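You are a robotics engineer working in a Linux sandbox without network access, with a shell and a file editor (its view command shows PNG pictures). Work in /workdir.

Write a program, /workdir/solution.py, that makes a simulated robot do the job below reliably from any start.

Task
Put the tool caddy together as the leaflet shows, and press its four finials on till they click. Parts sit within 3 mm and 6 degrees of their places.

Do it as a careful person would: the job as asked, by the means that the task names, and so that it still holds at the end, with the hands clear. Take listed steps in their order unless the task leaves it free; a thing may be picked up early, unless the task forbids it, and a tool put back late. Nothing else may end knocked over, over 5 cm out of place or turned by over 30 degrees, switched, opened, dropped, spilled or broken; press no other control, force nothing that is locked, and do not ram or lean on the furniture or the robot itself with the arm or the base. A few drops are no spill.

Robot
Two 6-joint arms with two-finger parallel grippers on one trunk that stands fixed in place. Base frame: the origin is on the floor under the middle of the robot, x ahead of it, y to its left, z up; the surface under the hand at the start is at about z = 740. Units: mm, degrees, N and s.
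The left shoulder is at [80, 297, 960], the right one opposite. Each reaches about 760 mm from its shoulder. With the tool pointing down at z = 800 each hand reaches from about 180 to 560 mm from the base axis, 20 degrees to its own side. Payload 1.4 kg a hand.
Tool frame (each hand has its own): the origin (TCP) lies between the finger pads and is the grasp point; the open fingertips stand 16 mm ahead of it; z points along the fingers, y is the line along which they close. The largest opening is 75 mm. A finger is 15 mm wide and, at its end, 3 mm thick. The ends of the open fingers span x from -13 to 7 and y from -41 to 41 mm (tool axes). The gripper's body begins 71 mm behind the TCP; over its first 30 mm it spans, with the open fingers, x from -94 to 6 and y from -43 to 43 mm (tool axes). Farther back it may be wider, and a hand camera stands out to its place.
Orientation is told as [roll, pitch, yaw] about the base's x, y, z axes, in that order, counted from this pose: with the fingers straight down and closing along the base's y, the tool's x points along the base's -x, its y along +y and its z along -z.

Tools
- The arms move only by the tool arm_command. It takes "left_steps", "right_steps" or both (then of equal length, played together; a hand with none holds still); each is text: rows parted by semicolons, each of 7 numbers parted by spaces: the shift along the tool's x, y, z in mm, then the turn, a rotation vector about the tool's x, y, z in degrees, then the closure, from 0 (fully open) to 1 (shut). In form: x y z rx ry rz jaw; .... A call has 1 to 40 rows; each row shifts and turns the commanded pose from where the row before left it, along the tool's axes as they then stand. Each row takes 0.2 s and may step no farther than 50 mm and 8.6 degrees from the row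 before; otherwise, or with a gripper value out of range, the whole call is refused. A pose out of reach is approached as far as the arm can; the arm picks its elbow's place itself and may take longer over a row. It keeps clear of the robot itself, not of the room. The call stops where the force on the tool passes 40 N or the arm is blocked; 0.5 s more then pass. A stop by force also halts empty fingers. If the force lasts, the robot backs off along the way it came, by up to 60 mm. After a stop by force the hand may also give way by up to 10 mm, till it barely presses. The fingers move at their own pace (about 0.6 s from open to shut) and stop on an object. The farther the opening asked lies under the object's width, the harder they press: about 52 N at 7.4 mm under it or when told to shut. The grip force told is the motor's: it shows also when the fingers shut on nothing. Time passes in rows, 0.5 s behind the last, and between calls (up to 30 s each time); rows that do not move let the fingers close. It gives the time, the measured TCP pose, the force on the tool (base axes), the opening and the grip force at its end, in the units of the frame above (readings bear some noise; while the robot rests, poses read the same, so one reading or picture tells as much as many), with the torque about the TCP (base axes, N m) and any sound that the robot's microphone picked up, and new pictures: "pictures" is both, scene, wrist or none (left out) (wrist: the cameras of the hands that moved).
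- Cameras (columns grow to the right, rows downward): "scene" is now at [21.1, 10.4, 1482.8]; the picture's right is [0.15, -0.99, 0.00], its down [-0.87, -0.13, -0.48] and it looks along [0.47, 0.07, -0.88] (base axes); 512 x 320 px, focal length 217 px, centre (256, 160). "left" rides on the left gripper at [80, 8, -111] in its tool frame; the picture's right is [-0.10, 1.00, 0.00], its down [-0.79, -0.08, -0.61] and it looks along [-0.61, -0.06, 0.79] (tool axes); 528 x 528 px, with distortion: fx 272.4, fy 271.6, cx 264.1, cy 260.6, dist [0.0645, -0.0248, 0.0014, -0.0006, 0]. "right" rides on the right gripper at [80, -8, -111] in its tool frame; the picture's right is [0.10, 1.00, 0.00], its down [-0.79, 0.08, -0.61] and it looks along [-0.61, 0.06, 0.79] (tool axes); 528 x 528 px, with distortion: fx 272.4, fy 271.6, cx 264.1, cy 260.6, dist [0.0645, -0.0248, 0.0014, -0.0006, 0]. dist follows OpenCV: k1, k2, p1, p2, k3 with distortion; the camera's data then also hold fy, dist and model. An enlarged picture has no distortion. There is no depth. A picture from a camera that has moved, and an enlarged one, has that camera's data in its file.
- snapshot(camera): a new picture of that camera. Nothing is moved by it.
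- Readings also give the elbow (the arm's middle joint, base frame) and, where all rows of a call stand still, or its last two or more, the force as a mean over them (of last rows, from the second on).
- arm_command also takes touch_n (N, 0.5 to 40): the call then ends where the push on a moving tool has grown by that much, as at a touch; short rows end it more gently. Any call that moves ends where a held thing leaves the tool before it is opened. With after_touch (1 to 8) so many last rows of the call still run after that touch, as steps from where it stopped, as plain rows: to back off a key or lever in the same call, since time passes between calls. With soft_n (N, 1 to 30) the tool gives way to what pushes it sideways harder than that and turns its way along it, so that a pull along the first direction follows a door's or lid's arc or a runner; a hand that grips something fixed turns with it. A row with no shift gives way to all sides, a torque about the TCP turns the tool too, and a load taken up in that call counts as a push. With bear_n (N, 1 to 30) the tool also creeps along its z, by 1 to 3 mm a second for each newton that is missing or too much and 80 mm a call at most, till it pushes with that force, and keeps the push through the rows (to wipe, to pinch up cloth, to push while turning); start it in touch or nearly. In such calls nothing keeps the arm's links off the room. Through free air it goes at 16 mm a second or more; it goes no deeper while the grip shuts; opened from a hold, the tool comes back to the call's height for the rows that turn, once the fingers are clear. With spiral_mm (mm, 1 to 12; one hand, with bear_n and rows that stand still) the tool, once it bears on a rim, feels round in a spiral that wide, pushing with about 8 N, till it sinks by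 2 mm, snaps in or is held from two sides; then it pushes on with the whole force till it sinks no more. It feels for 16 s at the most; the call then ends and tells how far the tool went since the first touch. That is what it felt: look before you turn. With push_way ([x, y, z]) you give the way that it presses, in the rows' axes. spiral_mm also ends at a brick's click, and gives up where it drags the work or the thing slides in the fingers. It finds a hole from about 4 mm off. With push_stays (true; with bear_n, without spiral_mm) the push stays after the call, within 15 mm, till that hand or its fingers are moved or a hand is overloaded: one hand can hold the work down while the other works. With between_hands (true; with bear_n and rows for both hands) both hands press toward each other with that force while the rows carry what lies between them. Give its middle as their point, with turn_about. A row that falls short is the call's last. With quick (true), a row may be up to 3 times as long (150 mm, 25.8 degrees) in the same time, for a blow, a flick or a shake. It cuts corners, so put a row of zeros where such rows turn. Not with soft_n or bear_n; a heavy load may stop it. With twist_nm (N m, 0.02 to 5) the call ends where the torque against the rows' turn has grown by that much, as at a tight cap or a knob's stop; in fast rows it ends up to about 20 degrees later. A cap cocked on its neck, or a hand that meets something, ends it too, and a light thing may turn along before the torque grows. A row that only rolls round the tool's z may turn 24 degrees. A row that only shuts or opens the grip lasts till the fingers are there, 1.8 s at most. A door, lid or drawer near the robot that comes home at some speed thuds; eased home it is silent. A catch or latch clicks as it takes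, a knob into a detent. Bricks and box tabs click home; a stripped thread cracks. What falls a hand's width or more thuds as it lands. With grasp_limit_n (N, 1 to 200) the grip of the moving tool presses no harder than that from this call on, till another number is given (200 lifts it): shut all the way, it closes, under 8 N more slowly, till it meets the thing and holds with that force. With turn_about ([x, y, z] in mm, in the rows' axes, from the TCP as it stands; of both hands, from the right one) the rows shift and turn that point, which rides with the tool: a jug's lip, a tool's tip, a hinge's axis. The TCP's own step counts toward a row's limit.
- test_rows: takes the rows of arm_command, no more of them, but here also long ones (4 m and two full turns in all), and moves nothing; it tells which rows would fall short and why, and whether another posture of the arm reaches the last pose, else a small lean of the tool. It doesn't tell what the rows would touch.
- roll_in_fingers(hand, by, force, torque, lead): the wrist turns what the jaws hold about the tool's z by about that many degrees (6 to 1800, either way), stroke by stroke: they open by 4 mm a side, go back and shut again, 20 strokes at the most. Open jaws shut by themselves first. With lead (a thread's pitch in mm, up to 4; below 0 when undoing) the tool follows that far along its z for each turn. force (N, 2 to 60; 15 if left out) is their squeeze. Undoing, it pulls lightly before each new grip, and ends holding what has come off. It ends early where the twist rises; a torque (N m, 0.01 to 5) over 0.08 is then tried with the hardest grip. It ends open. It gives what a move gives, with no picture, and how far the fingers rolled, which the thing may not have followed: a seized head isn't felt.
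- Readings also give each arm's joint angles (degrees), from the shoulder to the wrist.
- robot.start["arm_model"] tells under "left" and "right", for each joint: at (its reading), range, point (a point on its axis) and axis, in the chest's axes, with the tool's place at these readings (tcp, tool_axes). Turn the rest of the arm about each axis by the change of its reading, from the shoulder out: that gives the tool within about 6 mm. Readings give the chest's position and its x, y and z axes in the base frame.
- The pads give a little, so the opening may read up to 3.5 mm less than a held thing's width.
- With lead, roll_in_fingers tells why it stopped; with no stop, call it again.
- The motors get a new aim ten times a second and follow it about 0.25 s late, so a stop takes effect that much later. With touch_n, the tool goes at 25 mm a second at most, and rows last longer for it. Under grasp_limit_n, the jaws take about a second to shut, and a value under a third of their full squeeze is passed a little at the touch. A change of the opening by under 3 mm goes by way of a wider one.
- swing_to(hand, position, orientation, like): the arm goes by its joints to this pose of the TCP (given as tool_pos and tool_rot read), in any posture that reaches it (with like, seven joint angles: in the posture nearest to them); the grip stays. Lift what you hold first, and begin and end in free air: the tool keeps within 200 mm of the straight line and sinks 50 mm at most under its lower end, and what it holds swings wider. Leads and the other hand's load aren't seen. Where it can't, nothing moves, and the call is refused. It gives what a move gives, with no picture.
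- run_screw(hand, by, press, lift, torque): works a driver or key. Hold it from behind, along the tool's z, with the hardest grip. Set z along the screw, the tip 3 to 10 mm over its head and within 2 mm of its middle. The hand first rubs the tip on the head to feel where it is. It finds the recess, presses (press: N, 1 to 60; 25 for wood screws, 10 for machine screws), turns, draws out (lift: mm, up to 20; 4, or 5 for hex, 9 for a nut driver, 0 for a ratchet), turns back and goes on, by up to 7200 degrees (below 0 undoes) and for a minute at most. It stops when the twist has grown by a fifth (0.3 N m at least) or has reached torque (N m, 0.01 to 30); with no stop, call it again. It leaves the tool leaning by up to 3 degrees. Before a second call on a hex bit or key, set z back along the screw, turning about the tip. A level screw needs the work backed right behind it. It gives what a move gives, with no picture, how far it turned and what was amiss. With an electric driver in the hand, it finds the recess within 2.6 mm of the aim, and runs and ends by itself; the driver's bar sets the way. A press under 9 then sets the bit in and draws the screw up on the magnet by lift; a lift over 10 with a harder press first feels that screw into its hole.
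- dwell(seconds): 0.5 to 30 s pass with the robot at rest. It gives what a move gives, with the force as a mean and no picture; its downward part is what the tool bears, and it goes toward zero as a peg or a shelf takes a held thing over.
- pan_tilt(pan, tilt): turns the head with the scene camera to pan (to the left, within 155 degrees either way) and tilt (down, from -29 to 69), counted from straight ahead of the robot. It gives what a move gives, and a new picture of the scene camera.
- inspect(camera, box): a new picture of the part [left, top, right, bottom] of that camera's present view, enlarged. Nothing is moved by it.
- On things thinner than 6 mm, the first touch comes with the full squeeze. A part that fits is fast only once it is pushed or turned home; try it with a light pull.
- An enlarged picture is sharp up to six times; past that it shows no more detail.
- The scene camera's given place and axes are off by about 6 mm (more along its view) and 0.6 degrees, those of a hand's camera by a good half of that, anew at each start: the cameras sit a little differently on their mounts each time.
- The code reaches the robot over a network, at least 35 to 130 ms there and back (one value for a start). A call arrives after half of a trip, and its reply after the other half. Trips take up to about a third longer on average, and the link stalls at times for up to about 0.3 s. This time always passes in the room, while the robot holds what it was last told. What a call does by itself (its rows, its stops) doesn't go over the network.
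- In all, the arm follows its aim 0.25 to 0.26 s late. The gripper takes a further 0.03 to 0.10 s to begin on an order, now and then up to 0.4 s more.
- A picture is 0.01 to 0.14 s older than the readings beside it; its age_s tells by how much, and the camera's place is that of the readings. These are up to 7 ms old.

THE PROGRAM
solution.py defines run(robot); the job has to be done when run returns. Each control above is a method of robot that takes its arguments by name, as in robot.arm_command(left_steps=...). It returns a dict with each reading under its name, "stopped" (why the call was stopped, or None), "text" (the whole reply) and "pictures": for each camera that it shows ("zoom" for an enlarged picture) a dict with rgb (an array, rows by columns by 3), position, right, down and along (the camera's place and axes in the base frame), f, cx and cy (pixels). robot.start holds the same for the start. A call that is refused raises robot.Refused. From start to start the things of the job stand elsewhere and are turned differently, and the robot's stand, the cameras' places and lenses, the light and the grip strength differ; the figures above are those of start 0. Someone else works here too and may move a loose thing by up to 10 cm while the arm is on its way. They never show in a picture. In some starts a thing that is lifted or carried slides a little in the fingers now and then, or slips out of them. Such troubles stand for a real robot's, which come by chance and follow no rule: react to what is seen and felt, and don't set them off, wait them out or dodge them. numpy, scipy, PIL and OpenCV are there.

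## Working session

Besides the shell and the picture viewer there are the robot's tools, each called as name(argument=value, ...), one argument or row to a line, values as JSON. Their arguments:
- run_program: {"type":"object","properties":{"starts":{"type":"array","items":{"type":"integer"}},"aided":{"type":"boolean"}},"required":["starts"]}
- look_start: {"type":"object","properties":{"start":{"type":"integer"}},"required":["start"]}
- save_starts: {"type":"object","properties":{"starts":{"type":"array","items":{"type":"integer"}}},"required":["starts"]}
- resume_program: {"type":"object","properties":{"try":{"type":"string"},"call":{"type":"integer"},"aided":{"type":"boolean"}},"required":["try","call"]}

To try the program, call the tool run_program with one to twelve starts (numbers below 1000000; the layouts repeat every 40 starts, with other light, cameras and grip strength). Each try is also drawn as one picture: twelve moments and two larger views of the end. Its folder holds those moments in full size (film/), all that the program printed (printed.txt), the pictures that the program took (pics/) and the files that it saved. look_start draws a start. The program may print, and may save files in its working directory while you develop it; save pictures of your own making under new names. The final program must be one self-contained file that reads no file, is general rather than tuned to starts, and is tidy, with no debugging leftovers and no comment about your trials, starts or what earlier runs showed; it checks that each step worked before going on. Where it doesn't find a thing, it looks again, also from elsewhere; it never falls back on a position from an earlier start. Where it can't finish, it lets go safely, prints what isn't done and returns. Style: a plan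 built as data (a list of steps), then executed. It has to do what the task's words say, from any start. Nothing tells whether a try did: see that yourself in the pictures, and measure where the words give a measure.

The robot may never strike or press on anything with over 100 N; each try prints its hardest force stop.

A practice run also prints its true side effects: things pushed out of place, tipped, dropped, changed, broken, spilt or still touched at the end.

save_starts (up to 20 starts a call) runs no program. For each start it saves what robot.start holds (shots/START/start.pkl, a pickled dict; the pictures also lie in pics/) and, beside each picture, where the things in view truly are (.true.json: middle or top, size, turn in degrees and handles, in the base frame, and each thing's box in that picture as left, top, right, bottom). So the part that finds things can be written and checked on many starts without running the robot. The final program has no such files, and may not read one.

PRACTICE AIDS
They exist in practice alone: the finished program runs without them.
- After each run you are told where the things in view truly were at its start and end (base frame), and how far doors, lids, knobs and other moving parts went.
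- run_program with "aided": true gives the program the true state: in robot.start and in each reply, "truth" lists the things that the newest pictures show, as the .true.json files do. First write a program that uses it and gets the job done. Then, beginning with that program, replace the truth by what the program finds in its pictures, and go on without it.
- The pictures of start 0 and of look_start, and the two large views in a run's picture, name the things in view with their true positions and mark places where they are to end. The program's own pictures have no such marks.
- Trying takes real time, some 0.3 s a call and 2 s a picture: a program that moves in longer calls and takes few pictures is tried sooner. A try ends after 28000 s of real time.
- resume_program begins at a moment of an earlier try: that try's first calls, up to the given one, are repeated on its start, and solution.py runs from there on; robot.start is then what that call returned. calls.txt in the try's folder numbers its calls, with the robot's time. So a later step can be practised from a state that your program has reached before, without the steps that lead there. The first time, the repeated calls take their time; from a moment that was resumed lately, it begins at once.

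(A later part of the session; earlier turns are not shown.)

View /workdir/dev/ends_043.png

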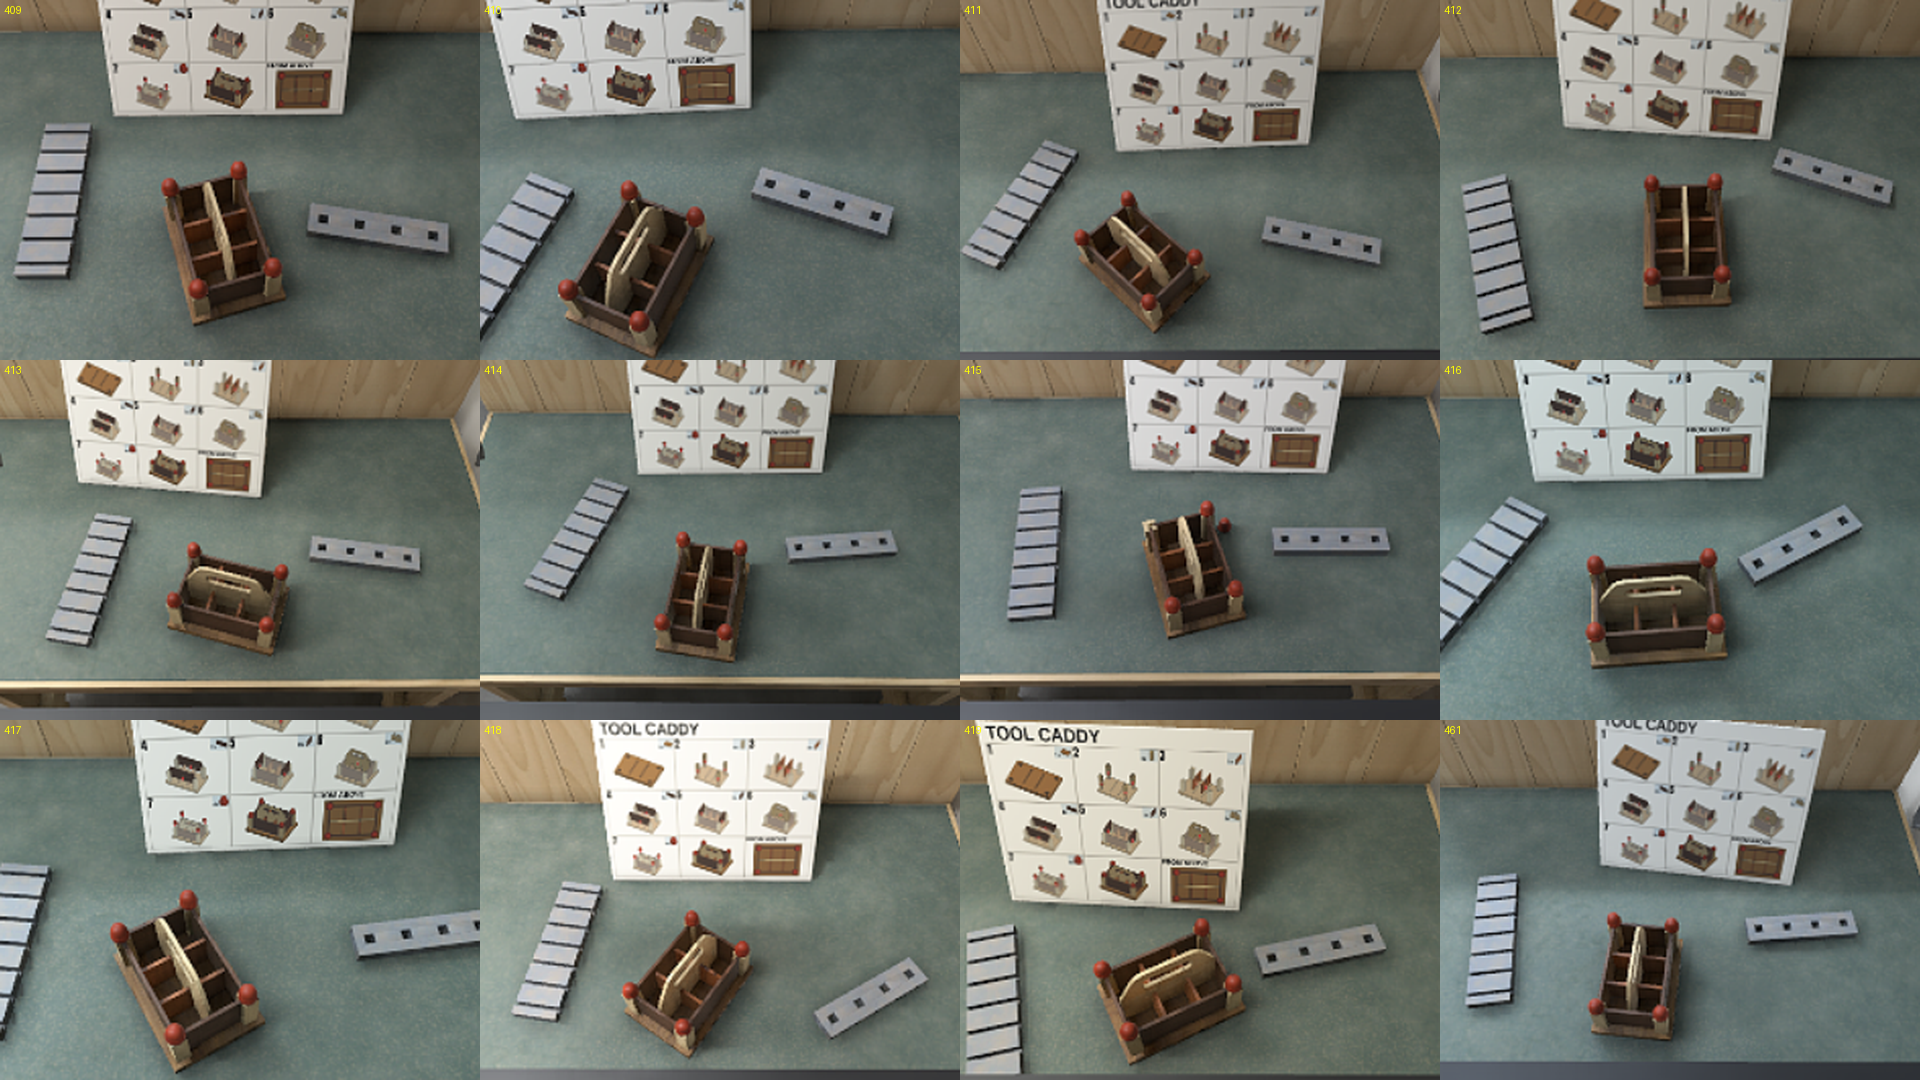

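View /workdir/dev/ends_043_labels0.png

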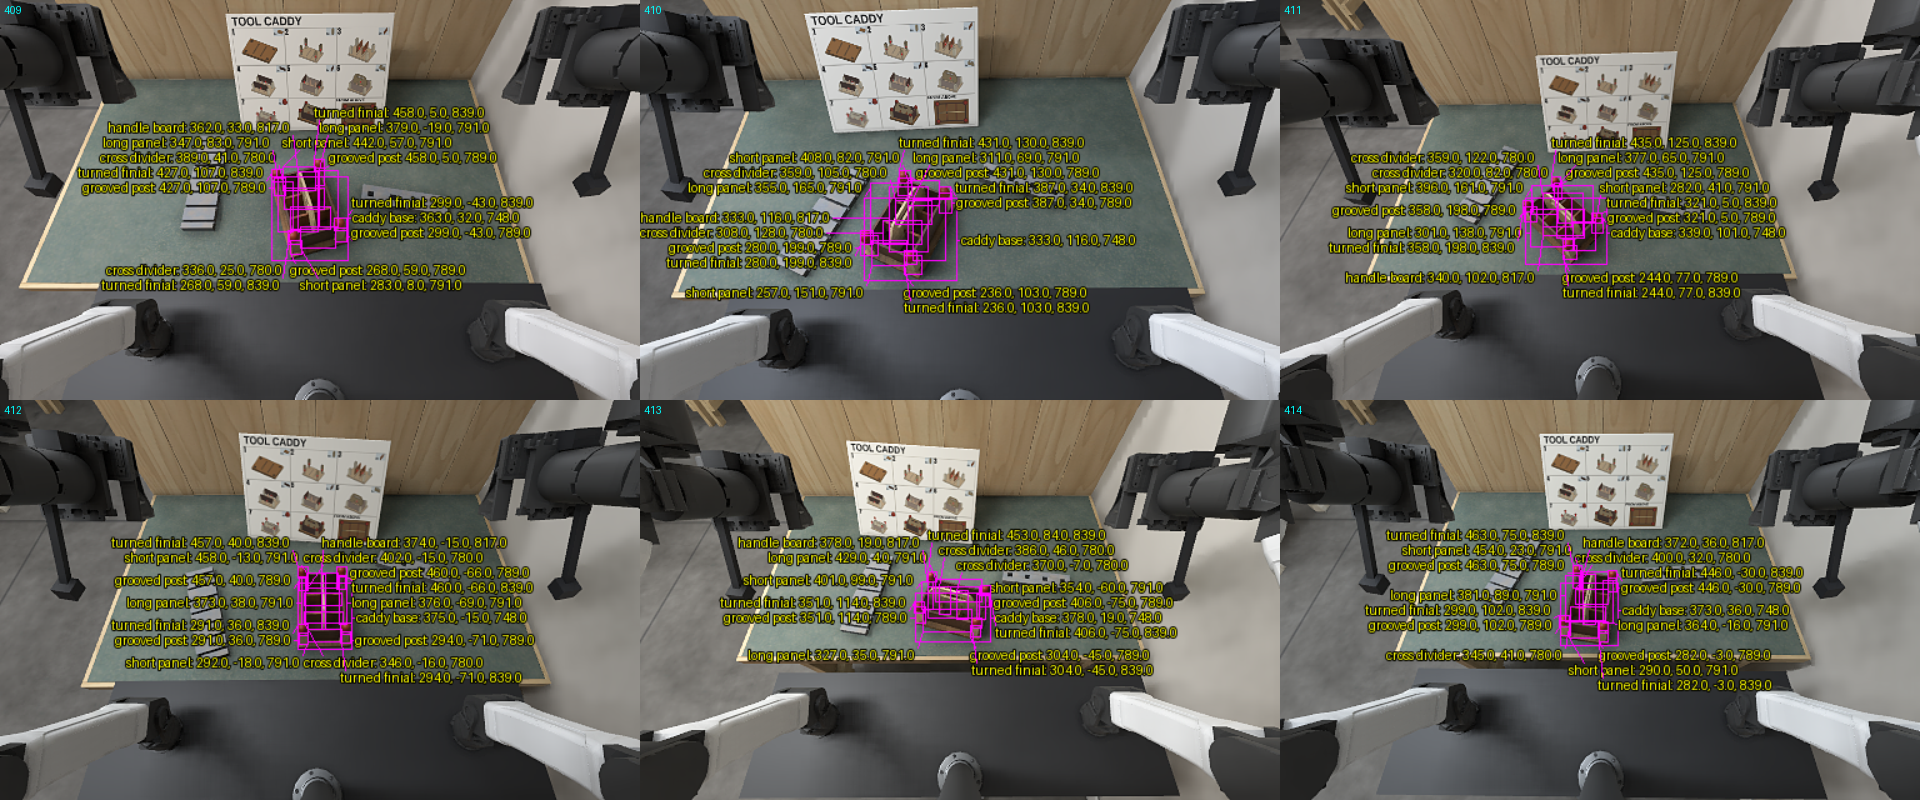

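View /workdir/dev/ends_043_labels1.png

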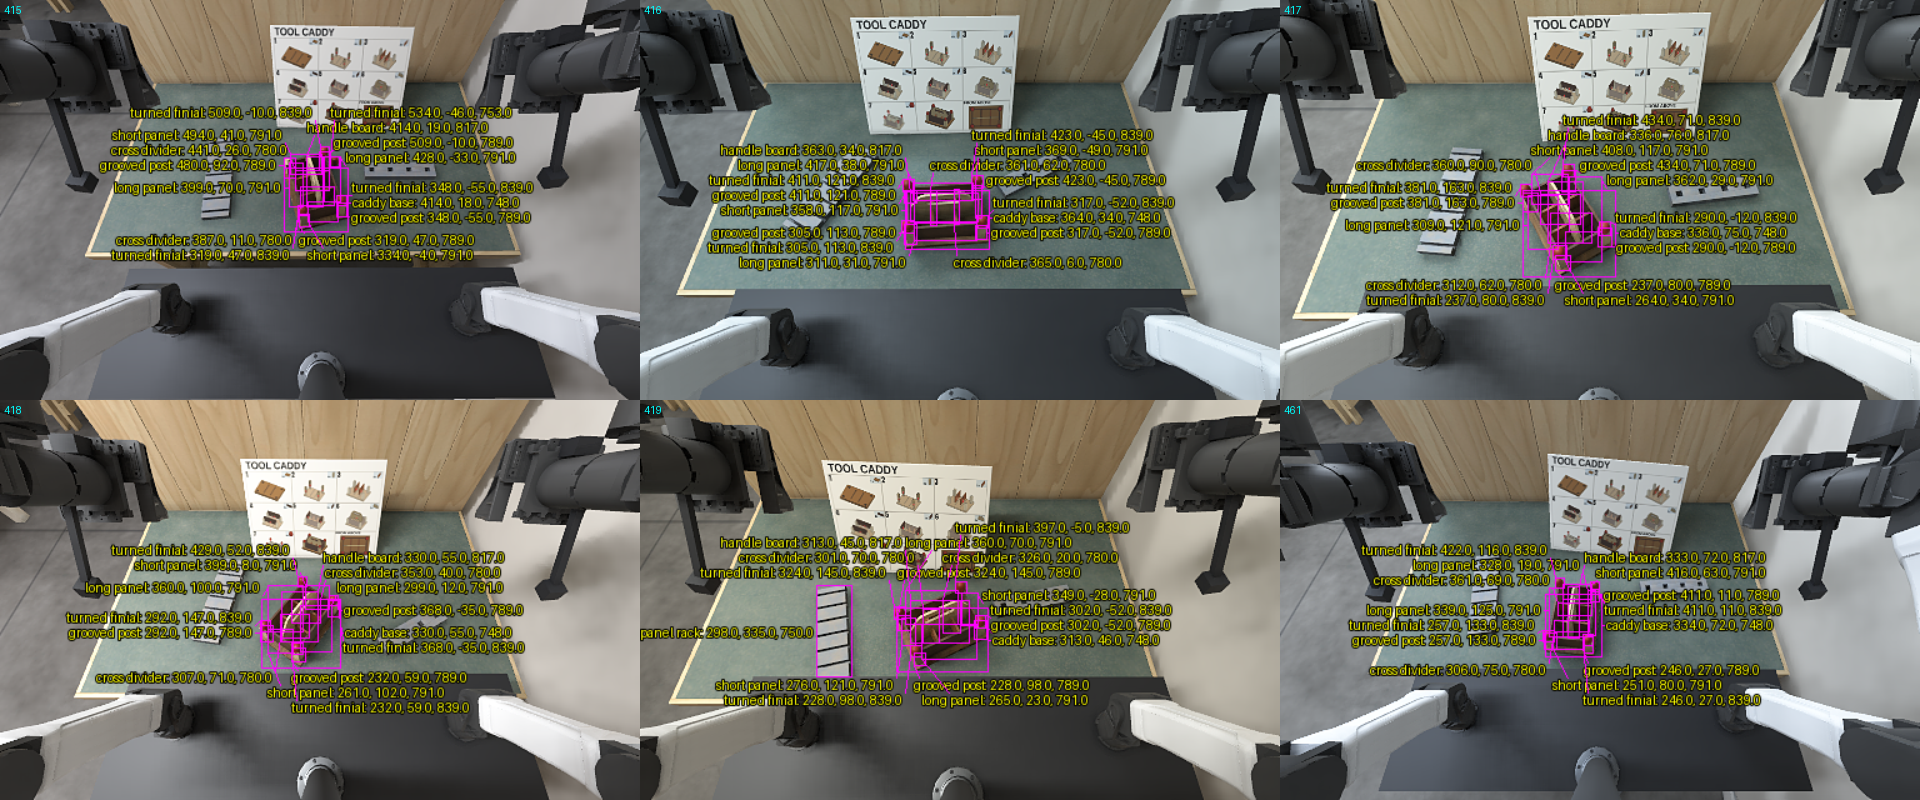

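```bash
cd /workdir; python3 - <<'E'
import numpy as np
S={'f':[(83*a,53*b) for a in(1,-1) for b in(1,-1)],'d':[(28,0),(-28,0)],'s':[(83,0),(-83,0)],'l':[(0,53),(0,-53)],'h':[(0,0)]}
D={409:((363,32),'f 458 5;f 427 107;f 299 -43;f 268 59;d 389 41;d 336 25;s 442 57;s 283 8;l 379 -19;l 347 83;h 362 33'),
410:((333,116),'f 431 130;f 387 34;f 280 199;f 236 103;d 359 105;d 308 128;s 408 82;s 257 151;l 311 69;l 355 165;h 333 116'),
411:((339,101),'f 435 125;f 321 5;f 358 198;f 244 77;d 359 122;d 320 82;s 396 161;s 282 41;l 377 65;l 301 138;h 340 102'),
412:((375,-15),'f 457 40;f 460 -66;f 291 36;f 294 -71;d 402 -15;d 346 -16;s 458 -13;s 292 -18;l 373 38;l 376 -69;h 374 -15'),
413:((378,19),'f 453 84;f 351 114;f 406 -75;f 304 -45;d 386 46;d 370 -7;s 401 99;s 354 -60;l 429 4;l 327 35;h 378 19'),
414:((373,36),'f 463 75;f 446 -30;f 299 102;f 282 -3;d 400 32;d 345 41;s 454 23;s 290 50;l 381 89;l 364 -16;h 372 36'),
416:((364,34),'f 423 -45;f 411 121;f 317 -52;f 305 113;d 361 62;d 365 6;s 369 -49;s 358 117;l 417 38;l 311 31;h 363 34'),
417:((336,75),'f 434 71;f 381 163;f 290 -12;f 237 80;d 360 90;d 312 62;s 408 117;s 264 34;l 362 29;l 309 121;h 336 76'),
418:((330,55),'f 429 52;f 292 147;f 368 -35;f 232 59;d 353 40;d 307 71;s 399 8;s 261 102;l 360 100;l 299 12;h 330 55'),
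419:((313,46),'f 397 -5;f 324 145;f 302 -52;f 228 98;d 301 70;d 326 20;s 349 -28;s 276 121;l 360 70;l 265 23;h 313 45'),
461:((334,72),'f 422 116;f 411 11;f 257 133;f 246 27;d 361 69;d 306 75;s 416 63;s 251 80;l 328 19;l 339 125;h 333 72')}
for n,(b,t) in D.items():
    P=[(p.split()[0],complex(*map(float,p.split()[1:]))-complex(*b)) for p in t.split(';')]
    E=[[min(abs(z*np.exp(-1j*a)-complex(*q)) for q in S[k]) for k,z in P] for a in np.radians(np.arange(0,180,.1))]
    E=np.array(E); print(n,'worst %.1f mm'%E[np.argmin((E**2).sum(1))].max())
E
md5sum solution.py
```

```text
409 worst 1.4 mm
410 worst 1.2 mm
411 worst 1.4 mm
412 worst 1.3 mm
413 worst 1.0 mm
414 worst 1.2 mm
416 worst 1.0 mm
417 worst 1.0 mm
418 worst 1.4 mm
419 worst 1.2 mm
461 worst 1.0 mm
a3f27176c3e296d7011c10c5806fb5d3  solution.py
```

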